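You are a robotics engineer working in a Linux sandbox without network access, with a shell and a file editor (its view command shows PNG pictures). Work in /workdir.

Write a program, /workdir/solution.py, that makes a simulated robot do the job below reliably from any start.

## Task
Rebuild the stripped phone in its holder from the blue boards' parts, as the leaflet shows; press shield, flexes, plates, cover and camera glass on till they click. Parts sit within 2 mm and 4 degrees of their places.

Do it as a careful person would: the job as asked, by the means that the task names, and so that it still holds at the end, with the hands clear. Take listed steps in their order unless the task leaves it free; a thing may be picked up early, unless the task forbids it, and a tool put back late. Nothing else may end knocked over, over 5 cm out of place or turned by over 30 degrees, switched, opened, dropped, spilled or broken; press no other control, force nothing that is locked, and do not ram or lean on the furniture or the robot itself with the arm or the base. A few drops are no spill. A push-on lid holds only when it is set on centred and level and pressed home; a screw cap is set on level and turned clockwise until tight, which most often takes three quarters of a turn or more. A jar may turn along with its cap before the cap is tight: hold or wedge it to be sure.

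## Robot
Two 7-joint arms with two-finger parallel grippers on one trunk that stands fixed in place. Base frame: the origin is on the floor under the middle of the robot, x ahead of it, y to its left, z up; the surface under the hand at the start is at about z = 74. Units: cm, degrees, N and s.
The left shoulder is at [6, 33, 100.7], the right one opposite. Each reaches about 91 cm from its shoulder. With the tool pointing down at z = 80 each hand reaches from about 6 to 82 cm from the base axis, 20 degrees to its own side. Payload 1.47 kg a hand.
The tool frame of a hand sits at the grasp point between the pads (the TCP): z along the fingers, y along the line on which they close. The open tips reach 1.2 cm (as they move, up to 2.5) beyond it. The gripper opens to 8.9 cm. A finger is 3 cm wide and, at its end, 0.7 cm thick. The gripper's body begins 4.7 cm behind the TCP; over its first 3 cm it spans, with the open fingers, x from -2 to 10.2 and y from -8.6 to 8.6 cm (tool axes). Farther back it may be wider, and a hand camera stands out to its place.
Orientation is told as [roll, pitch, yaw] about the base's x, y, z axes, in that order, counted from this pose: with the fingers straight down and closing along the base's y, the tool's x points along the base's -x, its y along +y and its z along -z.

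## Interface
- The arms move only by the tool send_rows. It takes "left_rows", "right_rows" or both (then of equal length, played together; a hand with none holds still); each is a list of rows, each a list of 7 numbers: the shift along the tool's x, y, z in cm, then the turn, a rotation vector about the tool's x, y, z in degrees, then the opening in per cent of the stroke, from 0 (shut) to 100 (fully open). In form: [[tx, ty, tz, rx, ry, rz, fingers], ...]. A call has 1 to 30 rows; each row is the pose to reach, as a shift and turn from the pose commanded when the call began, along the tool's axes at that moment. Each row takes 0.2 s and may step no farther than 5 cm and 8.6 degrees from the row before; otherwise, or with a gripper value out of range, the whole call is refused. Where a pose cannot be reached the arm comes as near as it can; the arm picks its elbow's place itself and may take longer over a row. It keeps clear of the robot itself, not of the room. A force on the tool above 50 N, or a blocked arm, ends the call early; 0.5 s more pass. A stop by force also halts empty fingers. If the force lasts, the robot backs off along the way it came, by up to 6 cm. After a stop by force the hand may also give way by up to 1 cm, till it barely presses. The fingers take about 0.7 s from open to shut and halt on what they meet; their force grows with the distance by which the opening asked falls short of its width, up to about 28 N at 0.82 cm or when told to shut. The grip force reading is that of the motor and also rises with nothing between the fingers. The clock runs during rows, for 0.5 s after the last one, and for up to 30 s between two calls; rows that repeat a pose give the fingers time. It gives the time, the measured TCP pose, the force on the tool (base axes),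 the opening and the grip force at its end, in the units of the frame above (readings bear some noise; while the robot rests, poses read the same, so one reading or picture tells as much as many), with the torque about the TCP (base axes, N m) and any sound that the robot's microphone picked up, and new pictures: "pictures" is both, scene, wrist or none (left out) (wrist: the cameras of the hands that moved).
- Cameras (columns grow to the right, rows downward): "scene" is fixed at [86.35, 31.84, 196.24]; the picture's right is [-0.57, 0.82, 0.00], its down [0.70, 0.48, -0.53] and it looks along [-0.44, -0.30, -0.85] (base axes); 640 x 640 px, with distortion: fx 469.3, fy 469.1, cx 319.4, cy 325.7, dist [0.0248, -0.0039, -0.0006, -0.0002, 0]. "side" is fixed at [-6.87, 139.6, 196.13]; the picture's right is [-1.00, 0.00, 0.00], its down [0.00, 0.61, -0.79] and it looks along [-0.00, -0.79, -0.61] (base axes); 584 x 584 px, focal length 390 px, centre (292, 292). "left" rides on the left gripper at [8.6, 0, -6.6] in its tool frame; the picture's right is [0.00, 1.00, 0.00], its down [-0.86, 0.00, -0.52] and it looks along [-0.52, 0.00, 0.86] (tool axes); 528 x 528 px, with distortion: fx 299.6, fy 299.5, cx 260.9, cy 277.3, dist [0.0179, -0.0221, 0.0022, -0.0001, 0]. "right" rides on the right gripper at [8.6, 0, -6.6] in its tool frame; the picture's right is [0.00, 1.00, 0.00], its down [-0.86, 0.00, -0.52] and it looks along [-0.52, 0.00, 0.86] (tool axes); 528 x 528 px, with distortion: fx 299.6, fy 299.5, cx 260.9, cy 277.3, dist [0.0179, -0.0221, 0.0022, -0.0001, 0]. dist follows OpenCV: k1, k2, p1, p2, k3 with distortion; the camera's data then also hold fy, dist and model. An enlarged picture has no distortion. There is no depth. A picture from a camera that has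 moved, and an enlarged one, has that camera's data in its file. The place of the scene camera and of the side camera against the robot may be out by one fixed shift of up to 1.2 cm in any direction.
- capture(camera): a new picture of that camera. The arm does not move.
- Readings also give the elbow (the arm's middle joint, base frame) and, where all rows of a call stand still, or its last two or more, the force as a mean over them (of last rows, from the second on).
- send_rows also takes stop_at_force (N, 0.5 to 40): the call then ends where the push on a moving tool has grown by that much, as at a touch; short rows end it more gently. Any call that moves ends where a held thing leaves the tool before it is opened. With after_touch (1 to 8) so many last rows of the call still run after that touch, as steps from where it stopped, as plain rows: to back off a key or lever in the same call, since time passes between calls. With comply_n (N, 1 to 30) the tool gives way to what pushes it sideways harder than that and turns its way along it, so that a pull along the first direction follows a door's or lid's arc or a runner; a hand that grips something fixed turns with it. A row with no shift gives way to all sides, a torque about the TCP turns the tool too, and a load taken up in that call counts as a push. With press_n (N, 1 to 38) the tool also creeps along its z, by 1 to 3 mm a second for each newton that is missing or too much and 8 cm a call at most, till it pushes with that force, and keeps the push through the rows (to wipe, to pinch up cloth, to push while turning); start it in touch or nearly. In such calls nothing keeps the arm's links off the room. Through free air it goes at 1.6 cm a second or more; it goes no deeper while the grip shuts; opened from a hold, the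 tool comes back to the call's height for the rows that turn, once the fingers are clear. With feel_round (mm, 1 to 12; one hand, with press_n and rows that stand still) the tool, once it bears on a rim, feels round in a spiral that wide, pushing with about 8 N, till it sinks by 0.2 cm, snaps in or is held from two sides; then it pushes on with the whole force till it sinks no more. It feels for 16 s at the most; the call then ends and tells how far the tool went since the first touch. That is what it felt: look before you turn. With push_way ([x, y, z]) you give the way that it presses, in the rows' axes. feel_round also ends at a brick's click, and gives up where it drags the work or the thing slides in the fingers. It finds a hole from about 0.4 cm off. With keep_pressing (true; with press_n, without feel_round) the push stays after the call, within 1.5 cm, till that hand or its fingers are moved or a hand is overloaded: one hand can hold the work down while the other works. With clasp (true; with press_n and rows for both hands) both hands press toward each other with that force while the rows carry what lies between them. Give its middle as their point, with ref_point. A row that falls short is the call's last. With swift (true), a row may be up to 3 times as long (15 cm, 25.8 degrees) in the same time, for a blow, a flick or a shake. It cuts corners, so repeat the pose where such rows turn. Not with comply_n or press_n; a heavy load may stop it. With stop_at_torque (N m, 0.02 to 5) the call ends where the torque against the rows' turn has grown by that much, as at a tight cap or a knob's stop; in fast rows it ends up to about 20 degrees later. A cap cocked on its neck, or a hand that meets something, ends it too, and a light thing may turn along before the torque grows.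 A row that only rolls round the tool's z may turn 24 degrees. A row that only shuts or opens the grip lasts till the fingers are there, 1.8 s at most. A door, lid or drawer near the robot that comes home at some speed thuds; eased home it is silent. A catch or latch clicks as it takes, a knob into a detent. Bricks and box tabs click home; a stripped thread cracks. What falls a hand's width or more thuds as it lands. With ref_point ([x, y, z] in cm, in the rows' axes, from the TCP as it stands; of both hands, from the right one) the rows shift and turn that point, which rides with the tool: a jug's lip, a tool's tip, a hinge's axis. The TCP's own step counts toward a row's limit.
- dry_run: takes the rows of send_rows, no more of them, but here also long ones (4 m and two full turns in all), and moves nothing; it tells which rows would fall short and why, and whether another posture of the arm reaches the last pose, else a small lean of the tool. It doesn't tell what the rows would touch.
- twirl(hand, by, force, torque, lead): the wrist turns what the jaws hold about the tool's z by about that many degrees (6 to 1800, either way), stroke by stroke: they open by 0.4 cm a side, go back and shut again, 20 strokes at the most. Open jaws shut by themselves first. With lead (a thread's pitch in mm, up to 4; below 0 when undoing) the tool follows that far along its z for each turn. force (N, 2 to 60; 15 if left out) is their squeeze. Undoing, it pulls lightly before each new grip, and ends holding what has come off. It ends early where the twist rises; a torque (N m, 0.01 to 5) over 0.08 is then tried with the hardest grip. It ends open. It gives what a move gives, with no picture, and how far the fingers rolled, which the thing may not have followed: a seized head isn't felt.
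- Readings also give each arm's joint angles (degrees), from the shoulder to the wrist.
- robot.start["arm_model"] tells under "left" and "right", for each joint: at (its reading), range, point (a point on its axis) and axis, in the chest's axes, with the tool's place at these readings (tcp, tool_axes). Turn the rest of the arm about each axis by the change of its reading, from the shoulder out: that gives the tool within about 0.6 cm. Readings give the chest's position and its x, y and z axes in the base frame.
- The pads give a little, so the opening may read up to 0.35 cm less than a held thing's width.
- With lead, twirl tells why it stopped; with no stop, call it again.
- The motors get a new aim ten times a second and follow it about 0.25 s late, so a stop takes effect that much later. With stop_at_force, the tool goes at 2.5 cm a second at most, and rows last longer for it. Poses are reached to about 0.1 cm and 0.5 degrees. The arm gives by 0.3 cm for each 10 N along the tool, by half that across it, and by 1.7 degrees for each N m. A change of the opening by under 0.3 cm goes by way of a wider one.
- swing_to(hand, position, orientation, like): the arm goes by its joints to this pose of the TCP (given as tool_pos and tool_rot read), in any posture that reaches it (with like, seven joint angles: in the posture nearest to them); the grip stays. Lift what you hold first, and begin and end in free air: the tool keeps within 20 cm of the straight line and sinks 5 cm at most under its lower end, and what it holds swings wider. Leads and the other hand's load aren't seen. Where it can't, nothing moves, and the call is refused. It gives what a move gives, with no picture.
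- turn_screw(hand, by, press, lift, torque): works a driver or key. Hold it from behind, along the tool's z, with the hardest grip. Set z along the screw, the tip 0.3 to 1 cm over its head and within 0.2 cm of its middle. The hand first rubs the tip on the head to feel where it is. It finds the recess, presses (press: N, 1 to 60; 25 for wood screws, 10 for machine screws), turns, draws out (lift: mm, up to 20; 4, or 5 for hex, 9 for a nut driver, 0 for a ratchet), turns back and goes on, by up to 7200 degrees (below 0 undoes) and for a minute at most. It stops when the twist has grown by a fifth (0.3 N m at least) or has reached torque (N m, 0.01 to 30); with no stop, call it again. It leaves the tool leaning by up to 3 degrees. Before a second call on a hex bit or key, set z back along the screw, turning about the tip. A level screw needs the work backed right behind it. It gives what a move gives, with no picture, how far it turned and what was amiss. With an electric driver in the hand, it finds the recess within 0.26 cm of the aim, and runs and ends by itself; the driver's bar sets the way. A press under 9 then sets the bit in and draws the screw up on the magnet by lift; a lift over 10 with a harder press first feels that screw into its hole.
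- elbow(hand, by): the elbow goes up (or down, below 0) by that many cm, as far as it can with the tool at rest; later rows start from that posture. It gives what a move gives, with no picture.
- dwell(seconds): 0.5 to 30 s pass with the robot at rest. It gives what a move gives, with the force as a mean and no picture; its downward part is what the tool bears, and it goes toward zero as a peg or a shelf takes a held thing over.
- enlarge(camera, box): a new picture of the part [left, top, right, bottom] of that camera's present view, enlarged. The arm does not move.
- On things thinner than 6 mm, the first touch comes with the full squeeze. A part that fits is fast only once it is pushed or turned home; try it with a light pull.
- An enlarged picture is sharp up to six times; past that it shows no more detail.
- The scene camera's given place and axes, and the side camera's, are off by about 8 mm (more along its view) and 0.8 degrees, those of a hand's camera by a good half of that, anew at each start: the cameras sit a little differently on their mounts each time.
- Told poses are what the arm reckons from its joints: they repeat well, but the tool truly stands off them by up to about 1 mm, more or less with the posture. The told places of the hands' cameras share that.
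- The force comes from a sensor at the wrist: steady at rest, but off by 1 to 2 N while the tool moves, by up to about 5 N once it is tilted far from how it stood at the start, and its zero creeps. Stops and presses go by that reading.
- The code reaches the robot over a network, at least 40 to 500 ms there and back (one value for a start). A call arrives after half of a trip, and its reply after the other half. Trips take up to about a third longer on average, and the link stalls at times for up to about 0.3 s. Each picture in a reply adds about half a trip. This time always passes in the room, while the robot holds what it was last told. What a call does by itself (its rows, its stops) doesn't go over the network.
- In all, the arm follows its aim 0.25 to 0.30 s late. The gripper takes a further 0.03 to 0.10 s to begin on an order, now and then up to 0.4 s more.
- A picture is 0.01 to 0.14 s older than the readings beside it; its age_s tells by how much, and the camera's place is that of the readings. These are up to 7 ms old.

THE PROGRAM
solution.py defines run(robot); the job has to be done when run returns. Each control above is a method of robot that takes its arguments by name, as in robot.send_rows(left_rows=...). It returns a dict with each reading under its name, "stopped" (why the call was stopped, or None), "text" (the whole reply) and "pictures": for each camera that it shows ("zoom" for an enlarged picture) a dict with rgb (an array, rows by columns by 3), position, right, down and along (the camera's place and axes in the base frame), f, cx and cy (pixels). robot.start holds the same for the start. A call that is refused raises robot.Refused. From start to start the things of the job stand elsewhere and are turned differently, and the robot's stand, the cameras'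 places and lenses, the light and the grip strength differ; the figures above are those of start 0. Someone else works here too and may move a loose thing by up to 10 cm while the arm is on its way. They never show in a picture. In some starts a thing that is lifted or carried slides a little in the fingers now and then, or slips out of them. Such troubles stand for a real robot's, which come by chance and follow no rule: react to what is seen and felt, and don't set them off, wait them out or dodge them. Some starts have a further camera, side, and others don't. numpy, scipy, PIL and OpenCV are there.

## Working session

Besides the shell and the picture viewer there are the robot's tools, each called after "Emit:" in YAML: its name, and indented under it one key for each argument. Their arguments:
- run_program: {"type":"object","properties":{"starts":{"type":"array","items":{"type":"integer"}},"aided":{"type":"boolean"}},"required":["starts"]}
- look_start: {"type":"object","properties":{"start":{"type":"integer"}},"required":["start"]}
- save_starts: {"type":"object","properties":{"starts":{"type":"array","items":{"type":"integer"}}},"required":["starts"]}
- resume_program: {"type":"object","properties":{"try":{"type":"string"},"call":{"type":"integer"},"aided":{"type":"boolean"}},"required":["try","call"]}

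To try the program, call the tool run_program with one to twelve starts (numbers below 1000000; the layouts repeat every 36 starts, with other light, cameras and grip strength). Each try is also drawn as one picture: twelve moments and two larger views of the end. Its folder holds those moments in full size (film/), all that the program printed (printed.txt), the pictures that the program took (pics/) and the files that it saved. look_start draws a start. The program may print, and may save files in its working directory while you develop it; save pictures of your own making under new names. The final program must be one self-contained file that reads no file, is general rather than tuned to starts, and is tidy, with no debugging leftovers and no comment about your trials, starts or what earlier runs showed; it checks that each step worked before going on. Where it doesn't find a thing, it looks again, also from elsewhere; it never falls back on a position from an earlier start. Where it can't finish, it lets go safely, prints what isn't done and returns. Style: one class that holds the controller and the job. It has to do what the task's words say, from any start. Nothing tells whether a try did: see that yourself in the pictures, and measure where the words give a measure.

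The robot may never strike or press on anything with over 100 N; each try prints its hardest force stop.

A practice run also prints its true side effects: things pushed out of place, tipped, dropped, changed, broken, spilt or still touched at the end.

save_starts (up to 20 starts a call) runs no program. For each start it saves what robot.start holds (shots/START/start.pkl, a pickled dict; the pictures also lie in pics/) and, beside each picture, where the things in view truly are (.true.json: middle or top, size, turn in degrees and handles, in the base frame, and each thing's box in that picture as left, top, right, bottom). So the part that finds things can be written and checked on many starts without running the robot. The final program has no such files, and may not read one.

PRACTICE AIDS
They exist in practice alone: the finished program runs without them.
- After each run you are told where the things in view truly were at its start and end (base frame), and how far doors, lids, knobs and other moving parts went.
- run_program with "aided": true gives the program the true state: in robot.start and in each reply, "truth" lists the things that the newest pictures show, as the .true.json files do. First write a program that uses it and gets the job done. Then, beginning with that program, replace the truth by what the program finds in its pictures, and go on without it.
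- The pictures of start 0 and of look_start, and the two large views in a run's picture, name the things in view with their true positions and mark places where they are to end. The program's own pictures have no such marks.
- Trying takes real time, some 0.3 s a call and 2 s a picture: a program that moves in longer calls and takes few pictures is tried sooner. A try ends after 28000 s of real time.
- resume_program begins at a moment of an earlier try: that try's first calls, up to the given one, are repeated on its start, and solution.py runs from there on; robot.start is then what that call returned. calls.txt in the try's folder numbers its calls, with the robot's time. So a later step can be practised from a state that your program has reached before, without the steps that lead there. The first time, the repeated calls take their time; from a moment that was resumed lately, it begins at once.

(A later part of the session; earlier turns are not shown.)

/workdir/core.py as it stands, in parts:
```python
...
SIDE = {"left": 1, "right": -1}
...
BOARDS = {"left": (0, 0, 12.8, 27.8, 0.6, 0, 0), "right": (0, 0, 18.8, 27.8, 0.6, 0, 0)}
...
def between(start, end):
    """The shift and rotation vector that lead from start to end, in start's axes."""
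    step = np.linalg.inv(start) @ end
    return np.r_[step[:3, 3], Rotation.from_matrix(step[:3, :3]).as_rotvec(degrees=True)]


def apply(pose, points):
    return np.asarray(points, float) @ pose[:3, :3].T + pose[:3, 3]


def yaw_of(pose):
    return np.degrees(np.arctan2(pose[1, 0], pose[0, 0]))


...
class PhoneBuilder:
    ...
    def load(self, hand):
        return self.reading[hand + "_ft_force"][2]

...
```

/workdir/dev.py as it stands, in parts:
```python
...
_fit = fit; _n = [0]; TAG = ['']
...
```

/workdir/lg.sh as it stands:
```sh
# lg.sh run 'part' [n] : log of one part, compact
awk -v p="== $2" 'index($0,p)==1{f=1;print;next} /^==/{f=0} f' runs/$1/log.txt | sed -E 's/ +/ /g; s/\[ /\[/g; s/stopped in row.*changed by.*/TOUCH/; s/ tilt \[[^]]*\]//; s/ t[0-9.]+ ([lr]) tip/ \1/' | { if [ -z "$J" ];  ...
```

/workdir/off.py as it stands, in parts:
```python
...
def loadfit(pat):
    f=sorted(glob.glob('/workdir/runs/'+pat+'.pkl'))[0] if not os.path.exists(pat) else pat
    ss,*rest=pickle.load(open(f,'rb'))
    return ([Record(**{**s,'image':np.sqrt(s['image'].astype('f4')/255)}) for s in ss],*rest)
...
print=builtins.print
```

```bash
cd /workdir; cp core.py core_v6.py; J=1 W=230 ./lg.sh 028_start64 'main board' | head -70; python3 tmp/ph.py '028_start6[45]' | head -30; cat tmp/ph.py
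```

```text
== main board: state 39 t=72.1
#40 l [74.115 2.719 85.053] yaw -89.8 gap 1.05 0.1N F [0.1, 0.4, 0.1] E [28 26 120] J [13 41 16 88 -75 26 85] 
#41 l [72.385 23.637 84.196] yaw -87.2 gap 1.05 0.1N F [-0.1, 0.1, 0.3] E [24 23 123] J [33 33 -17 111 60 -10 -38] 
#42 l [72.274 23.592 77.02 ] yaw -87.3 gap 3.45 0.0N F [-0.1, 0.2, 0.3] E [29 27 119] J [13 42 6 110 50 -23 -35] 
#43 l [72.304 23.732 77.02 ] yaw -87.3 gap 3.45 0.1N F [-0.1, 0.2, 0.1] E [29 27 119] J [13 41 6 110 49 -23 -35] 
 fit f009_main_board q=0.97 d=[-0.135 0.026 0. 0. 0. -0.11 ] at [71.9 23.795 75.405] -87.18
#45 DRY {'stopped': None, 'text': 'every row is in reach'}
#46 l [72.314 23.792 76.39 ] yaw -87.3 gap 3.45 0.1N F [-0.3, 0.3, 0.1] E [29 27 119] J [12 42 7 110 48 -24 -34] 
#47 l [72.284 23.782 75.34 ] yaw -87.3 gap 3.45 0.1N F [-0.1, 0.4, 0.1] E [30 28 118] J [11 44 8 110 46 -25 -33] 
#48 l [72.316 23.783 75.308] yaw -87.3 gap 2.67 13.2N F [-0.1, 0.1, 0.1] E [30 28 118] J [11 44 8 110 46 -25 -33] 
#49 l [72.336 23.783 77.268] yaw -87.3 gap 2.67 13.5N F [-0.2, 0.5, 0.0] E [28 27 119] J [13 41 6 111 49 -23 -35] 
GRIP main board [0.032 0.414 -0.096]
#50 l [74.127 7.341 76.698] yaw -90.0 gap 2.67 13.1N F [0.0, 0.3, -0.2] E [22 11 112] J [61 60 -40 92 65 2 -16] 
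#51 l [74.117 7.336 76.698] yaw -90.1 gap 2.67 12.8N F [-0.2, 0.3, -0.1] E [22 11 112] J [61 60 -40 92 65 2 -16] 
 fit f010_main_board q=0.98 d=[0.001 -0.008 0. -0. -0. 0.078] at [74.144 7.335 76.715] -89.98
 fit f011_main_board q=0.50 d=[0.095 -0.166 0.127 0.009 -0.111 0.025] at [74.286 3.412 75.787] -89.85
TARGET [73.917 7.262 75.89 ]
#54 l [73.946 7.257 76.181] yaw -90.0 gap 2.67 13.0N F [-0.4, 0.2, 3.6] E [22 11 111] J [60 60 -38 92 66 0 -17] 
#55 l [73.952 7.251 76.18 ] yaw -90.0 gap 2.67 12.9N F [-0.1, 0.2, 2.3] E [22 11 111] J [60 61 -39 92 66 1 -16] 
#56 l [73.806 7.256 77.453] yaw -90.1 gap 4.59 0.0N F [0.0, 0.2, 0.1] E [22 11 112] J [61 59 -40 93 65 2 -16] 
 fit f012_main_board q=0.56 d=[0.106 0.171 0.136 0.031 -0.015 0.194] at [74.623 3.402 75.796] -89.68
 fit f013_main_board q=0.71 d=[0.018 -0.305 -0.002 -0. 0. -0.808] at [73.496 7.228 75.759] -90.49
 fit f014_main_board q=0.74 d=[-0.036 -0.007 -0.04 0. 0. -0.777] at [73.494 7.233 75.722] -90.46
 fit f015_main_board q=0.50 d=[0.001 -0.068 0.055 0. 0. -3.062] at [74.484 7.092 75.817] -89.41
 fit f016_main_board q=0.38 d=[0.059 0.046 0.086 0. 0. -2.917] at [72.348 7.138 75.848] -92.60
 fit f017_main_board q=0.48 d=[0.06 -0.007 -0.098 0. 0. 1.337] at [73.741 8.438 75.664] -91.68
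RESULT main board [0.018 -0.305 -0.808]
SLIDE main board
#59 l [73.477 7.723 76.987] yaw -90.6 gap 0.0 22.7N F [-0.1, 0.2, 0.1] E [22 11 113] J [59 58 -37 94 66 -1 -19] 
#60 l [73.477 7.723 76.997] yaw -90.6 gap 0.0 22.6N F [0.0, 0.1, 0.1] E [22 11 113] J [59 58 -37 94 66 -1 -19] 
#61 l [73.457 7.703 76.507] yaw -90.6 gap 0.0 22.2N F [0.3, 0.2, 0.9] E [23 11 113] J [59 58 -36 94 66 -1 -20] TOUCH
HEIGHT main board 0.506
#62 l [73.817 7.733 76.407] yaw -90.6 gap 0.0 23.0N F [-0.5, 0.9, 1.0] E [23 11 112] J [58 59 -36 93 66 -1 -19] 
#63 l [73.907 7.733 77.657] yaw -90.6 gap 0.0 22.3N F [-0.3, 0.4, -0.1] E [22 11 113] J [60 58 -38 94 65 1 -18] 
#64 l [73.011 7.719 78.57 ] yaw -90.6 gap 8.88 0.1N F [-0.3, 0.5, 0.0] E [22 11 113] J [60 58 -38 94 64 1 -18] 
 fit f018_main_board q=0.31 d=[-0.047 -0.138 0.024 -0. 0.014 0.108] at [74.314 3.553 75.683] -89.77
 fit f019_main_board q=0.75 d=[0.113 0.166 0.005 -0. 0. -0.957] at [73.81 7.241 75.633] -90.84
 fit f020_main_board q=0.74 d=[0.013 0.019 0.096 0. 0. -1.018] at [73.812 7.241 75.722] -90.90
 fit f021_main_board q=0.46 d=[0.022 -0.097 -0.046 0. 0. -2.795] at [74.799 7.026 75.581] -89.34
 fit f022_main_board q=0.51 d=[0.134 -0.01 -0.022 0. 0. 3.241] at [72.819 7.072 75.605] -93.30
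 fit f023_main_board q=0.46 d=[-0.147 0.119 0.122 0. 0. -3.402] at [74.045 8.964 75.749] -86.61
RESULT main board [0.113 0.166 -0.957]
SLIDE main board
#67 l [73.897 7.749 76.937] yaw -90.6 gap 0.0 20.3N F [-0.1, 0.2, 0.0] E [23 12 113] J [58 58 -36 93 65 -1 -19] 
#68 l [73.767 7.749 76.887] yaw -90.6 gap 0.0 19.3N F [-0.3, 0.3, 0.0] E [23 12 113] J [58 57 -35 94 63 -2 -18] 
#69 l [73.797 7.724 76.397] yaw -90.5 gap 0.0 19.8N F [-0.2, 0.2, 0.7] E [23 12 113] J [57 58 -34 94 63 -2 -18] TOUCH
HEIGHT main board 0.463
#70 l [73.582 7.849 76.349] yaw -90.6 gap 0.0 20.2N F [1.0, -0.2, 2.6] E [23 12 113] J [56 57 -33 94 63 -3 -19] 
#71 l [73.562 7.902 77.596] yaw -90.9 gap 0.0 19.8N F [-0.2, 0.5, 0.1] E [23 12 114] J [58 56 -35 95 62 -2 -18] 
#72 l [72.708 7.909 78.481] yaw -91.0 gap 8.88 0.1N F [-0.1, 0.3, 0.0] E [23 12 114] J [58 56 -35 95 62 -2 -18] 
 fit f024_main_board q=0.90 d=[-0.052 0.151 0.325 0.043 -0.011 0.272] at [74.603 3.561 75.985] -89.61
 fit f025_main_board q=0.94 d=[0.098 -0.059 0.038 0. -0. -1.224] at [73.718 7.307 75.989] -90.83
RESULT main board [0.098 -0.059 -1.224]
SLIDE main board
#75 l [73.783 7.843 77.096] yaw -90.9 gap 0.0 18.4N F [0.0, 0.9, 0.1] E [23 12 113] J [58 57 -35 94 62 -1 -17] 
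#76 l [73.727 7.781 77.085] yaw -91.0 gap 0.0 20.1N F [0.1, 0.1, -0.2] E [23 12 113] J [57 56 -34 94 62 -2 -18] 
#77 l [73.747 7.801 76.385] yaw -91.0 gap 0.0 19.7N F [0.1, 0.2, 0.9] E [23 12 113] J [56 57 -33 94 62 -2 -18] TOUCH
HEIGHT main board 0.29
#78 l [73.767 7.991 76.295] yaw -91.0 gap 0.0 21.6N F [0.2, 0.7, 1.6] E [24 12 113] J [56 57 -32 94 62 -3 -19] 
#79 l [73.783 7.991 77.574] yaw -91.0 gap 0.0 19.5N F [0.0, 0.1, -0.1] E [23 12 114] J [57 56 -35 95 62 -1 -18] 
#80 l [72.935 7.989 78.461] yaw -91.0 gap 8.88 0.1N F [0.0, 0.2, -0.1] E [23 12 114] J [57 56 -35 95 62 -1 -18] 
 fit f026_main_board q=0.96 d=[-0.098 0.161 0.319 0.022 -0.081 0.262] at [74.612 3.606 75.977] -89.62
 fit f027_main_board q=1.00 d=[-0.01 -0.043 0.027 0. -0. 0.103] at [73.744 7.46 75.966] -89.51
RESULT main board [-0.01 -0.043 0.103]
#83 l [73.717 7.992 77.047] yaw -89.3 gap 0.0 22.6N F [-0.1, 0.2, -0.2] E [22 11 113] J [60 58 -38 94 61 0 -14] 
#84 l [73.727 7.972 77.067] yaw -89.3 gap 0.0 22.8N F [-0.2, 0.2, -0.1] E [22 11 113] J [60 58 -38 94 61 0 -13] 
#85 l [73.747 7.972 76.337] yaw -89.3 gap 0.0 21.5N F [-0.3, 0.3, 0.5] E [23 11 112] J [59 59 -37 94 62 -1 -14] TOUCH
HEIGHT main board 0.25
#86 l [73.707 7.992 77.627] yaw -89.3 gap 0.0 22.8N F [-0.3, 0.1, 0.2] E [22 11 113] J [60 58 -39 95 61 0 -13] 
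SLIDE main board
start64 l studyJ5,6 [-86.  23.] qmin 0.34 | J6-1 n8 J5[45,62] med [-0.04  0.17  0.32] maxabs [0.1  0.21 0.34]
start65 l studyJ5,6 [-85.  24.] qmin 0.78 | J6+1 n6 J5[-89,67] med [ 0.01 -0.01  0.04] maxabs [0.04 0.02 0.1 ] | J6-1 n13 J5[48,107] med [-0.03  0.    0.06] maxabs [0.06 0.06 0.11]
start65 r studyJ5,6 [-33.   9.] qmin 0.75 | J6+1 n18 J5[-80,52] med [-0.01 -0.01 -0.01] maxabs [0.1  0.03 0.09]
import sys,re,glob,numpy as np
np.set_printoptions(suppress=True,precision=2,linewidth=200)
for r in sorted(glob.glob('runs/'+sys.argv[1])):
    L=open(r+'/log.txt').read().split('\n'); base={}; D={'l':[],'r':[]}; h=None
    for l in L:
        m=re.match(r'#\d+ t\S+ ([lr]) tip.* J \[([^]]*)\]',l)
        if m: h=m.group(1); J=np.array(m.group(2).split(),float); continue
        m=re.match(r'  fit f(\d+)_(\S*) q=(\S+) d=\[([^]]*)\] at \[([^]]*)\]',l)
        if not m: continue
        p=np.array(m.group(5).split(),float); d=np.array(m.group(4).split(),float); q=float(m.group(3))
        if not m.group(2):
            if abs(d[2])>1e-4 and p[2]<77: base[h]=(p,J)
        elif h in base and np.linalg.norm(p-base[h][0])<.7 and abs(d[3])>1e-4 and not m.group(2).startswith('back'): D[h].append([q,*d[:3],np.sign(J[5]),J[4]])
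    for h in 'lr':
        if not D[h]: continue
        a=np.array(D[h]); s=f'{r[-7:]} {h} studyJ5,6 {base[h][1][4:6]} qmin {a[:,0].min():.2f}'
        for sg in (1,-1):
            b=a[(a[:,4]==sg)&(a[:,0]>.7)]
            if len(b): s+=f' | J6{sg:+d} n{len(b)} J5[{b[:,5].min():.0f},{b[:,5].max():.0f}] med {np.median(b[:,1:4],0)} maxabs {abs(b[:,1:4]).max(0)}'
        print(s)
```

```bash
cd /workdir; cat tmp/dr.py; python3 tmp/dr.py '027_*' f | cut -c1-260; for d in runs/027_*; do echo $d $(stat -c %y $d/f001_.jpg | cut -c12-19) $(stat -c %y $d/log.txt | cut -c12-19) $(grep -c '^#' $d/log.txt) $(ls $d/pics | wc -l) $(grep -c SEEK $d/log.txt); done; nproc; df -h . | tail -1
```

```text
import sys,re,glob
for r in sorted(glob.glob('runs/'+sys.argv[1])):
    txt=open(r+'/log.txt').read()
    for sec in txt.split('\n== ')[1:]:
        name=sec.split(':')[0]
        if 'DROP' not in sec and 'FAILED' not in sec: continue
        fail='FAILED' in sec
        if len(sys.argv)>2 and not fail: continue
        m=re.search(r'DROP [a-z ]+ (\S+) (\[.*\])\n(TRUTH.*)?',sec)
        tr=re.findall(r'TRUTH.*',sec)
        ev=[]
        for l in sec.split('\n'):
            if l.startswith('SEEK'): ev.append('K'+str(l.count('([')))
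            elif l.startswith('GRIP'): ev.append('g' if 'None' in l else 'G')
            elif l.startswith('SLIDE'): ev.append('s')
            elif l.startswith('TOPPLE'): ev.append('T'+l[7:])
            elif l.startswith('TARGET'): ev.append('P')
            elif l.startswith('DROP'): ev.append('D')
        print(r[-7:],name,re.search(r'state (\d+)',sec).group(1),'FAIL' if fail else 'ok',m and m.group(1),m and (m.group(3) or '')[6:],'->',tr[-1][6:] if fail and tr else '',' '.join(ev)[:90])
_start1 main board 39 FAIL 0.83 [67.3, 19.0, 74.4] -121.0 7 -> [67.4, 19.0, 74.4] -121.0 7 G D K2 g g K3 g g g g K2 g g g
_start1 coin motor 397 FAIL 0.22 [58.7, -15.1, 74.7] 45.0 180 -> [58.7, -15.1, 74.7] 45.0 180 G D K1 K3 K3 K3
_start1 back cover 765 FAIL 0.98 [69.3, 6.0, 76.8] -92.0 8 -> [66.0, -0.7, 76.1] -108.0 10 G D K3 s s s s g s s s s g K3 s s s s g s s s s g s s s s
start11 charging coil 425 FAIL 0.72 [69.7, -11.6, 74.1] -92.0 0 -> [69.8, -11.6, 74.1] -92.0 0 G D K3 g g K3 g g g g K3 g g g
start11 camera glass 932 FAIL 0.75  ->  G D K3 s s g K3 g s s s s g s s s s g s
start14 main board 39 FAIL 0.5 [67.0, 22.9, 75.1] -92.0 20 -> [66.7, 22.6, 74.6] -89.0 0 G D K3 g K2 g K3 g g g g K2 g g g
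start14 dock plate 594 FAIL 0.19 [72.6, 21.1, 74.6] -91.0 0 -> [72.6, 21.1, 74.6] -91.0 0 G D K1 g g K1 g g g g K1 g g g
start16 wide camera 169 FAIL 0.9 [69.5, 16.2, 75.8] 77.0 175 -> [69.5, 16.2, 75.8] 77.0 175 G D K3 G P s s s s K3 K3 K3 K3
start16 chip shield 641 FAIL 0.95 [68.1, 15.3, 76.1] -133.0 26 -> [68.1, 15.3, 76.1] -137.0 26 G D K3 T25 K3 T25 K3 g g K3 g g g g K3 T23 K3 T26 K3 T26 K3 T24 K3 T26 K3 T23 K3 T23
start16 board plate 1153 FAIL None None -> [68.7, 13.0, 76.6] -89.0 6 G P G P s s s G P s s s s G P s s s s G P s s G P s s s s G P s s s s G P s s s s G P s s 
start16 back cover 1683 FAIL 0.14 [69.6, -13.2, 75.6] -92.0 6 -> [69.5, 8.5, 76.4] -90.0 2 G D K2 G P s s s s G P s s s s G P s s s s G P s s s s G P s s s s G P s s s s G P s s s s
_start3 dock board 61 FAIL 0.82 [65.3, -3.0, 74.2] 37.0 173 -> [69.5, 3.3, 75.8] 90.0 173 G D K3 K3 K3 K3 g K3 K3 g K3 g K3 G P K3 K3 K3 K3 g g K3 g K3 K3 K3 K3 g K3 K3 K3 K3
_start3 battery 1020 FAIL 0.7 [63.7, -1.1, 75.0] -77.0 20 -> [57.0, 3.5, 74.2] -74.0 0 G D K2 T20 K2 T20 K1 T21 K2 T20 K2 T20 K2 T20 K2
_start3 charging coil 1230 FAIL 0.45 [64.6, -8.8, 74.6] -84.0 0 -> [68.2, 6.9, 75.7] -90.0 0 G D K3 G P s s s s g s s s s g s s s s K3 g s s s s g s s s s
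_start3 long flex 1640 FAIL 0.59 [68.5, -1.8, 75.4] -83.0 10 -> [68.6, -2.1, 75.3] -84.0 9 G D K3 g g K3 K3 g g g g K3 g g g
_start8 coin motor 357 FAIL 0.59 [69.1, -11.3, 74.5] -7.0 90 -> [69.1, -11.3, 74.5] -7.0 90 G D K3 g K3 g K3 K3 K3 K3
_start8 chip shield 609 FAIL None None -> [66.0, 20.6, 74.6] 79.0 180 g K3 g g K3 g g g g K3 g g K3 K3 g
_start8 battery flex 895 FAIL 0.15 [69.0, -26.0, 74.9] -92.0 90 -> [69.0, -26.0, 74.9] -92.0 90 G D K2 K3 K3 K3
_start8 dock plate 1024 FAIL None None -> [73.0, 20.1, 75.1] -87.0 26 K1 T23 K1 T23 K1 T22 K1 T26 K1 T22 K1 T26 K1 T22
runs/027_start1 18:06:13 18:39:32 836 422 11
runs/027_start11 18:05:49 18:34:18 916 442 11
runs/027_start14 18:06:20 18:29:37 724 324 9
runs/027_start16 18:05:43 19:14:47 1921 840 21
runs/027_start3 18:05:48 19:03:57 1643 766 39
runs/027_start8 18:05:50 18:42:17 1078 504 26
2
/dev/vda        252G   22G   60G  27% /
```

```bash
cd /workdir; cat > tmp/t64.py <<'E'
exec(open('/workdir/off.py').read())
import time
for n in ('011','012','018','024','026'):
    ss,edges,guess,reach,spread,blocks,pose,q=loadfit(f'028_start64/f{n}*')
    t=time.time(); p,q2=_fit(ss,edges,guess,(0.5,0.5,0.5,0,0,0),(0.3,0.3,0.3,0.1,0.1,0.5),blocks)
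    print(n,round(q,2),between(guess,pose),'->',round(q2,2),between(guess,p),round(time.time()-t,2))
E
python3 tmp/t64.py; python3 - <<'E'
import pickle,numpy as np
s=pickle.load(open('/workdir/shots/0/start.pkl','rb')) if __import__('os').path.exists('/workdir/shots/0/start.pkl') else None
print(s['arm_model']['left']['range'], s['arm_model']['right']['range'])
E
```

```text
011 0.5 [ 0.095 -0.166  0.127  0.009 -0.111  0.025] -> 0.98 [-0.046  0.183  0.375  0.017  0.025  0.175] 0.19
012 0.56 [ 0.106  0.171  0.136  0.031 -0.015  0.194] -> 0.92 [-0.016  0.148  0.345  0.023  0.036  0.249] 0.17
018 0.31 [-0.047 -0.138  0.024 -0.     0.014  0.108] -> 0.92 [-0.008  0.199  0.38  -0.02   0.096  0.271] 0.18
024 0.9 [-0.052  0.151  0.325  0.043 -0.011  0.272] -> 0.93 [-0.056  0.148  0.363  0.029  0.065  0.325] 0.17
026 0.96 [-0.098  0.161  0.319  0.022 -0.081  0.262] -> 0.96 [-0.105  0.16   0.353  0.02  -0.009  0.29 ] 0.15
[[-175.0, 175.0], [-116.0, 118.0], [-175.0, 175.0], [-3.0, 181.0], [-175.0, 175.0], [-95.0, 178.0], [-175.0, 175.0]] [[-175.0, 175.0], [-116.0, 118.0], [-175.0, 175.0], [-3.0, 181.0], [-175.0, 175.0], [-95.0, 178.0], [-175.0, 175.0]]
```

```bash
cd /workdir; for a in "027_start1:back cover" "027_start11:camera glass"; do ./lg.sh ${a%%:*} "${a##*:}" | awk '/^DROP/{f=1} f' | awk '/^SEEK/{k=1} k' | grep -v '^#' | head -34 | cut -c1-170; echo; done; python3 - <<'E'
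import pickle,numpy as np
np.set_printoptions(precision=1,suppress=True)
m=pickle.load(open('/workdir/shots/0/start.pkl','rb'))['arm_model']['right']
print(np.array(m['point'])-m['tcp'], np.linalg.norm(np.array(m['point'])-m['tcp'],axis=1))
E
```

```text
SEEK back cover [70.183 2.53 75.295] (8, 60) [([69.34, 6.11, 76.2], -93, 7), ([69.44, 8.23, 76.38], -93, 8), ([69.48, 9.07, 76.43], -93, 7)]
TRUTH [69.3, 6.0, 76.8] -93.0 8
 fit f569_back_cover q=0.79 d=[0.116 -0.044 0. 0. 0. 0.405] at [69.289 5.996 76.185] -92.68
 fit f570_back_cover q=0.67 d=[0.035 -0.002 0.011 0. 0. 0.153] at [69.335 5.924 76.208] -90.93
 fit f571_back_cover q=0.66 d=[-0.008 -0.021 0.018 0. 0. 0.098] at [69.368 7.518 76.216] -90.98
 fit f572_back_cover q=0.48 d=[-0. 0.058 -0.053 0. 0. 0.09 ] at [69.196 4.656 76.144] -92.99
 fit f573_back_cover q=0.49 d=[-0.027 0.02 -0.11 0. 0. -1.055] at [70.508 5.936 76.087] -90.13
HEIGHT back cover 0.142
 fit f574_back_cover q=0.46 d=[0.471 0.056 0. 0. -0. 2.578] at [69.323 5.524 76.306] -90.11
 fit f575_back_cover q=0.37 d=[-0.011 0.009 -0.056 0. 0. -0.293] at [69.151 5.754 76.271] -107.97
 fit f576_back_cover q=0.50 d=[0.062 0.01 0.063 0. 0. 0.325] at [70.449 4.585 76.39 ] -89.35
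 fit f577_back_cover q=0.49 d=[-0.038 -0.019 0.017 0. 0. -0.275] at [69.82 6.584 76.344] -89.95
 fit f578_back_cover q=0.46 d=[-0.014 -0.02 0.012 0. 0. -0.283] at [69.819 7.41 76.339] -89.96
 fit f579_back_cover q=0.57 d=[0.423 -0.071 0. -0. 0. 2.766] at [69.353 7.809 76.335] -90.17
 fit f580_back_cover q=0.71 d=[-0.023 -0. 0.043 0. 0. -0.198] at [70.494 8.948 76.421] -90.13
 fit f581_back_cover q=0.59 d=[-0.029 -0.082 -0.047 0. 0. 1.066] at [69.213 8.757 76.33 ] -90.86
 fit f582_back_cover q=0.59 d=[-0.107 -0.003 -0.017 0. 0. -0.101] at [69.841 8.432 76.36 ] -90.03
 fit f583_back_cover q=0.64 d=[0.035 -0.003 -0.031 0. 0. -0.096] at [69.841 9.64 76.347] -90.02
 fit f584_back_cover q=0.55 d=[-0.283 0.055 0. 0. 0. 0.684] at [70.55 9.231 76.421] -89.44
 fit f585_back_cover q=0.70 d=[0.016 -0.141 -0.15 0. 0. 0.126] at [69.303 8.933 76.271] -90.00
 fit f586_back_cover q=0.61 d=[0.027 0.01 -0.015 0. 0. 0.631] at [70.554 8.921 76.406] -89.49
 fit f587_back_cover q=0.65 d=[-0.042 0.044 0.12 0. 0. 0.254] at [69.938 7.891 76.541] -89.87
 fit f588_back_cover q=0.62 d=[0.208 0.02 0.089 0. 0. 0.704] at [70.563 7.24 76.509] -89.42
 fit f589_back_cover q=0.70 d=[-0.031 -0.004 -0.019 0. -0.002 0.202] at [69.479 8.538 75.622] -89.85
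 fit f590_back_cover q=0.67 d=[-0.406 -0.197 0.05 -0. 0. -0.197] at [69.281 8.942 75.775] -90.04
 fit f591_back_cover q=0.69 d=[0.051 -0.047 0.092 0. 0. 1.797] at [69.28 8.937 75.814] -90.05
 fit f592_back_cover q=0.60 d=[0.003 -0.003 0.022 0. 0. -0.161] at [69.276 7.684 75.744] -90.01
 fit f593_back_cover q=0.60 d=[-0.125 -0.05 0.029 0. 0. -0.562] at [70.576 8.911 75.752] -89.41
 fit f594_back_cover q=0.57 d=[0.116 0.013 -0.005 0. 0. -0.609] at [70.595 6.971 75.717] -89.45
RESULT back cover [-0.406 -0.197 -0.197]
SLIDE back cover
HEIGHT back cover 0.016
 fit f595_back_cover q=0.70 d=[-0.03 -0.021 0.045 -0.004 0.015 -0.005] at [69.462 8.537 75.686] -90.05
 fit f596_back_cover q=0.67 d=[0.294 0.273 -0.082 -0. 0. 0.072] at [69.735 8.243 75.703] -89.98

SEEK camera glass [79.279 8.779 75.306] (8, 60) [([76.51, 2.03, 73.92], -92, 30), ([76.59, 3.29, 75.98], -91, 0), ([76.61, 4.84, 76.31], -88, 16)]
 fit f574_camera_glass q=0.43 d=[-0.332 0.149 0. -0. -0. 0.23 ] at [76.661 2.302 73.742] -91.51
 fit f575_camera_glass q=0.72 d=[-0.092 0.006 0.056 0. 0. -1.772] at [76.312 3.567 73.98 ] -90.31
 fit f576_camera_glass q=0.36 d=[0.091 0.02 0.191 0. 0. -0.937] at [76.681 1.885 74.115] -89.47
 fit f577_camera_glass q=0.43 d=[0.024 -0.008 -0.1 0. 0. 2.175] at [77.95 3.002 73.824] -90.05
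 fit f578_camera_glass q=0.34 d=[-0.019 0.037 0.031 0. 0. -1.523] at [76.695 0.595 73.955] -90.06
 fit f579_camera_glass q=0.69 d=[-0.026 0.02 0. 0. 0. -0.07 ] at [76.332 3.594 73.98 ] -90.38
 fit f580_camera_glass q=0.83 d=[-0.023 0.015 -0.129 0. 0. 0.522] at [76.328 3.59 73.851] -90.25
 fit f581_camera_glass q=0.45 d=[0.12 -0.092 -0.073 0. 0. -3.084] at [76.602 1.929 73.907] -79.08
 fit f582_camera_glass q=0.56 d=[0.104 -0.031 0.001 0. 0. 0.731] at [76.33 4.814 73.981] -90.04
 fit f583_camera_glass q=0.49 d=[-0.011 -0.017 0.028 0. 0. 0.204] at [74.795 3.929 74.007] -90.56
 fit f584_camera_glass q=0.92 d=[0.008 -0.034 0.048 -0.028 0.021 0.152] at [74.465 -1.513 75.687] -89.96
 fit f585_camera_glass q=0.52 d=[0.241 0.119 0.006 0. -0. -0.02 ] at [76.566 3.216 76.552] -90.06
 fit f586_camera_glass q=0.64 d=[-0.058 0.047 0.149 0. 0. 0.583] at [76.544 3.563 76.693] -89.92
 fit f587_camera_glass q=0.64 d=[0.015 -0.016 -0.096 0. 0. 0.69 ] at [76.581 1.941 76.448] -89.81
 fit f588_camera_glass q=0.63 d=[-0.143 0.049 0.201 0. 0. 0.893] at [76.547 5.049 76.745] -89.60
 fit f589_camera_glass q=0.45 d=[-0.026 -0.009 -0.019 0. 0. -0.616] at [75.238 3.582 76.525] -91.11
RESULT camera glass [-0.106 0.097 0.122]
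HEIGHT camera glass None
SLIDE camera glass
HEIGHT camera glass None
 fit f590_camera_glass q=0.94 d=[0.007 -0.031 0.055 -0.038 0.054 0.149] at [74.468 -1.512 75.694] -89.96
 fit f591_camera_glass q=0.64 d=[-0.107 0.081 0.008 -0. -0. -0.426] at [76.531 3.564 76.56 ] -90.46
 fit f592_camera_glass q=0.65 d=[-0.069 0.084 0.026 0. 0. 1.681] at [76.585 3.575 76.579] -88.82
 fit f593_camera_glass q=0.45 d=[0.01 -0.009 -0.125 0. 0. 0.396] at [76.591 1.947 76.429] -90.10
 fit f594_camera_glass q=0.51 d=[0.034 0.134 -0.082 0. 0. -2.708] at [76.585 4.83 76.471] -89.52
 fit f595_camera_glass q=0.32 d=[0.059 -0.011 0.045 0. 0. -2.904] at [77.889 3.748 76.598] -93.40
RESULT camera glass [-0.107 0.081 -0.426]
HEIGHT camera glass None
SLIDE camera glass
HEIGHT camera glass None
 fit f596_camera_glass q=0.94 d=[-0.004 -0.046 0.034 -0.033 0.05 0.184] at [74.453 -1.502 75.673] -89.93
 fit f597_camera_glass q=0.59 d=[-0.104 0.077 0.009 0. 0. -0.362] at [76.509 3.572 76.541] -90.37
 fit f598_camera_glass q=0.63 d=[-0.047 0.043 0.134 0. 0. -0.213] at [76.526 3.565 76.667] -90.68

[[-35.3 -12.1  -4.3]
 [-35.3 -12.1  -4.3]
 [-38.2 -28.   20.1]
 [-33.9 -25.8  22.1]
 [ -5.7  -5.   24.7]
 [ -5.7  -5.   24.7]
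 [ -0.    0.   15. ]] [37.5 37.5 51.5 48.  25.8 25.8 15. ]
```

```bash
cd /workdir; python3 tmp/dr.py '027_*' | grep ' ok ' | cut -c1-150 | sort -k2,3
```

```text
_start8 back cover 1245 ok 0.97 [75.0, 1.1, 76.7] -92.0 6 ->  G D K3 G P
start14 back cover 813 ok 0.04 [71.3, -16.7, 75.8] -94.0 0 ->  G D G P
start11 battery 361 ok -0.02 [61.5, -20.2, 75.5] -85.0 0 ->  G D G P
start16 battery flex 1041 ok -0.33 [60.0, -22.8, 75.2] -93.0 0 ->  G D G P
_start3 board plate 1900 ok -0.08 [73.4, 29.5, 75.4] -92.0 0 ->  G D G P
start11 board plate 838 ok 0.03 [76.5, 19.9, 75.4] -95.0 0 ->  G D K1 g G P
_start3 camera glass 1965 ok 0.37  ->  G D K2 G P
start14 coin motor 415 ok 1.14 [71.6, 3.8, 76.0] -90.0 12 ->  G D K3
start16 coin motor 387 ok 0.05 [51.1, -19.6, 74.7] -175.0 0 ->  G D K3 g g K3 g g g g K2 G P
start11 dock board 61 ok -0.03 [55.5, -19.2, 75.5] -86.0 0 ->  G D G P
_start1 dock plate 692 ok -0.32 [75.0, 24.8, 75.4] -86.0 0 ->  G D G P
start16 dock plate 1111 ok -0.0 [71.3, 23.8, 75.4] -89.0 0 ->  G D G P
_start3 ear speaker 763 ok 0.64 [65.0, 22.2, 74.7] -88.0 0 ->  G D K3 G P s
start11 ear speaker 125 ok -0.04 [62.2, 23.6, 75.5] -96.0 0 ->  G D G P
_start1 front camera 258 ok -0.34 [59.3, 26.9, 75.6] -85.0 0 ->  G D G P
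_start8 front camera 133 ok 0.66 [66.8, 13.9, 74.3] -88.0 0 ->  G D K3 G P
start14 front camera 271 ok 0.71 [64.0, 19.2, 74.3] -89.0 0 ->  G D K3 G P
start16 front camera 106 ok -0.08 [55.9, 27.8, 75.6] -94.0 0 ->  G D G P
_start3 headphone jack 954 ok 1.03 [71.5, 2.6, 75.9] -89.0 0 ->  G D K3
start11 headphone jack 280 ok 0.85 [72.5, -11.4, 74.3] -86.0 0 ->  G D K3 G P
start11 long flex 638 ok 0.56 [70.3, -12.7, 74.5] -77.0 4 ->  G D K3 g g K3 g g g g K3 G P
_start8 main board 39 ok 1.05 [67.8, 20.5, 75.1] -102.0 20 ->  G D K2 g G P
start16 main board 39 ok 1.1 [68.7, 12.3, 75.8] -90.0 0 ->  G D K3
_start3 main camera 846 ok 0.86 [69.8, 15.9, 76.0] -95.0 19 ->  G D K3 T19 K3 G P
start11 main camera 187 ok 0.36 [64.5, 12.1, 74.7] -87.0 31 ->  G D K3 g G P
_start1 speaker box 495 ok 0.68 [62.8, -2.7, 74.3] -96.0 0 ->  G D K2 G P
_start8 speaker box 535 ok 1.09 [72.5, -1.8, 75.9] -90.0 0 ->  G D K3
start14 speaker box 483 ok -0.32 [51.4, -13.7, 75.6] -95.0 0 ->  G D G P
start16 speaker box 579 ok -0.18 [49.7, -15.8, 75.6] -91.0 0 ->  G D G P
_start1 wide camera 321 ok 0.08 [63.4, 26.1, 74.9] -80.0 0 ->  G D K3 G P
_start8 wide camera 218 ok 0.82 [72.3, 11.5, 75.8] -74.0 0 ->  G D G P
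start14 wide camera 353 ok -0.13 [61.3, 23.7, 75.7] -93.0 0 ->  G D G P
```

```bash
cd /workdir; ls shots | tr '\n' ' '; python3 - <<'E'
import cv2,numpy as np,glob
ims=[]
for s in (0,5,9,14):
    f=glob.glob(f'/workdir/shots/{s}/pics/*scene.png')
    if f: ims.append(cv2.imread(f[0])[170:560,60:560])
cv2.imwrite('/workdir/tmp/a.png',np.vstack([np.hstack(ims[:2]),np.hstack(ims[2:4])]))
E
```

```text
0 1 10 11 12 13 14 15 16 17 18 19 2 20 21 22 23 24 25 26 27 28 29 3 30 31 32 33 34 35 4 5 6 7 8 9 
```

View /workdir/tmp/a.png

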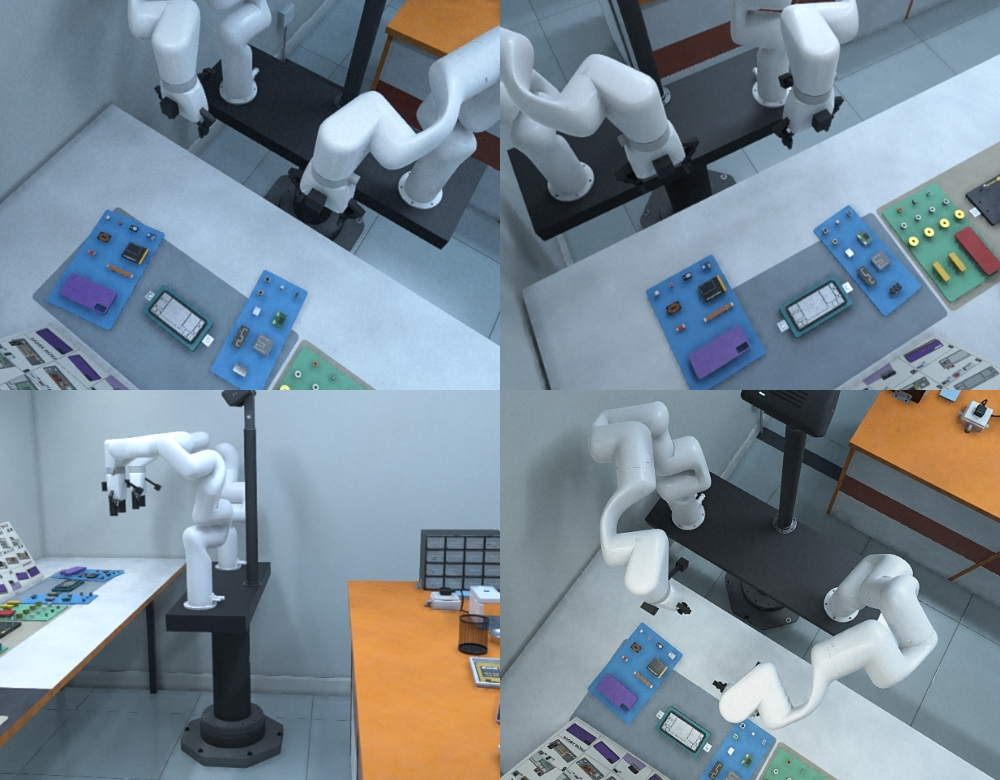

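```bash
cd /workdir; cat > tmp/clear.py <<'E'
exec(open('/workdir/off.py').read())
seen={}
for f in sorted(glob.glob('runs/02[0-9]_start*/state_0[2-5]*.pkl')):
    s=int(f.split('start')[1].split('/')[0])%36
    if s in seen: continue
    v=pickle.load(open(f,'rb'))['vars']
    if len(v['board'])<2: continue
    seen[s]=v
def room(v,p,half):
    out=[]
    for h,b in v['board'].items():
        g=np.array([[p[0]+a,p[1]+c,0] for a in np.linspace(-half[0],half[0],9) for c in np.linspace(-half[1],half[1],9)])
        l=abs(apply(np.linalg.inv(b),g))[:,:2]-np.array(BOARDS[h][2:4])/2
        out.append(l.max(1).min())
    return out
for s,v in sorted(seen.items()):
    P=v['phone']['left'][:3,3]
    print(s,P[:2].round(0),[ (b[:2,3].round(0).tolist(),round(yaw_of(b))) for b in v['board'].values()], np.round(room(v,P-[11,0,0],(3,7)),1), np.round([v['board'][h][2,3]-v['phone'][h][2,3]-v['floor'][h] for h in SIDE],2))
E
python3 tmp/clear.py
```

```text
0 [74. -2.] [([65.0, 17.0], -83), ([75.0, -25.0], -78)] [4.8 8.8] [-1.17 -1.17]
1 [70.  8.] [([71.0, 28.0], -85), ([65.0, -17.0], -116)] [4.7 3. ] [-1.15 -1.18]
2 [74.  9.] [([68.0, 28.0], -89), ([72.0, -16.0], -83)] [6.3 8.5] [-1.1  -1.15]
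3 [70.  9.] [([70.0, 27.0], -92), ([67.0, -14.0], -82)] [5.7 6.3] [-1.17 -1.14]
4 [74.  3.] [([71.0, 24.0], -92), ([75.0, -23.0], -71)] [ 7.  11.3] [-1.17 -1.22]
5 [70.  9.] [([65.0, 27.0], -84), ([59.0, -17.0], -89)] [3.7 9. ] [-1.17 -1.16]
6 [70.  9.] [([70.0, 28.0], -91), ([68.0, -16.0], -70)] [6.2 9.7] [-1.14 -1.14]
7 [69.  9.] [([70.0, 28.0], -93), ([69.0, -17.0], -80)] [ 6.4 10.3] [-1.12 -1.17]
8 [75.  4.] [([69.0, 22.0], -87), ([72.0, -24.0], -107)] [4.7 6.5] [-1.16 -1.17]
9 [70.  9.] [([65.0, 28.0], -88), ([69.0, -14.0], -103)] [6.1 2.7] [-1.2  -1.16]
10 [75.  4.] [([68.0, 23.0], -97), ([71.0, -20.0], -106)] [6.3 3.5] [-1.15 -1.13]
11 [75. -2.] [([73.0, 18.0], -95), ([68.0, -25.0], -85)] [6.9 7. ] [-1.16 -1.16]
12 [69.  8.] [([65.0, 28.0], -94), ([71.0, -15.0], -89)] [6.3 7.5] [-1.16 -1.15]
13 [70.  9.] [([66.0, 27.0], -79), ([68.0, -15.0], -84)] [2.6 7.9] [-1.14 -1.12]
14 [69.  9.] [([70.0, 28.0], -93), ([63.0, -16.0], -95)] [6.3 7.2] [-1.18 -1.2 ]
16 [69.  9.] [([67.0, 28.0], -91), ([61.0, -17.0], -90)] [5.9 9.2] [-1.15 -1.13]
21 [69. -1.] [([70.0, 18.0], -96), ([69.0, -26.0], -105)] [6.7 3.6] [-1.14 -1.19]
22 [69.  8.] [([67.0, 27.0], -91), ([67.0, -14.0], -98)] [5.6 4.4] [-1.18 -1.16]
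23 [74.  4.] [([73.0, 24.0], -89), ([67.0, -18.0], -103)] [7.  3.2] [-1.14 -1.16]
24 [74. -2.] [([71.0, 19.0], -87), ([71.0, -23.0], -104)] [6.2 2.4] [-1.17 -1.15]
25 [69.  8.] [([62.0, 27.0], -82), ([68.0, -19.0], -66)] [ 4.1 12.2] [-1.14 -1.18]
26 [69.  8.] [([67.0, 28.0], -84), ([72.0, -13.0], -89)] [5.  5.2] [-1.15 -1.17]
27 [70. -1.] [([66.0, 16.0], -80), ([67.0, -28.0], -86)] [ 2.2 10.6] [-1.16 -1.22]
28 [74.  3.] [([76.0, 21.0], -88), ([66.0, -18.0], -101)] [3.4 3.9] [-1.17 -1.19]
29 [75.  3.] [([69.0, 22.0], -83), ([74.0, -19.0], -104)] [4.3 2.7] [-1.13 -1.19]
30 [75.  9.] [([72.0, 27.0], -84), ([69.0, -15.0], -112)] [3.5 3.3] [-1.16 -1.14]
31 [70.  9.] [([69.0, 28.0], -88), ([63.0, -18.0], -98)] [6.  8.7] [-1.18 -1.13]
32 [70.  8.] [([71.0, 27.0], -84), ([66.0, -18.0], -89)] [3.5 9.7] [-1.16 -1.12]
33 [69.  8.] [([70.0, 29.0], -86), ([68.0, -19.0], -97)] [5.5 9.3] [-1.14 -1.18]
34 [70. -1.] [([68.0, 18.0], -83), ([67.0, -26.0], -88)] [4.3 8.1] [-1.18 -1.14]
35 [69.  8.] [([64.0, 27.0], -86), ([61.0, -15.0], -86)] [4.8 6.9] [-1.14 -1.17]
```

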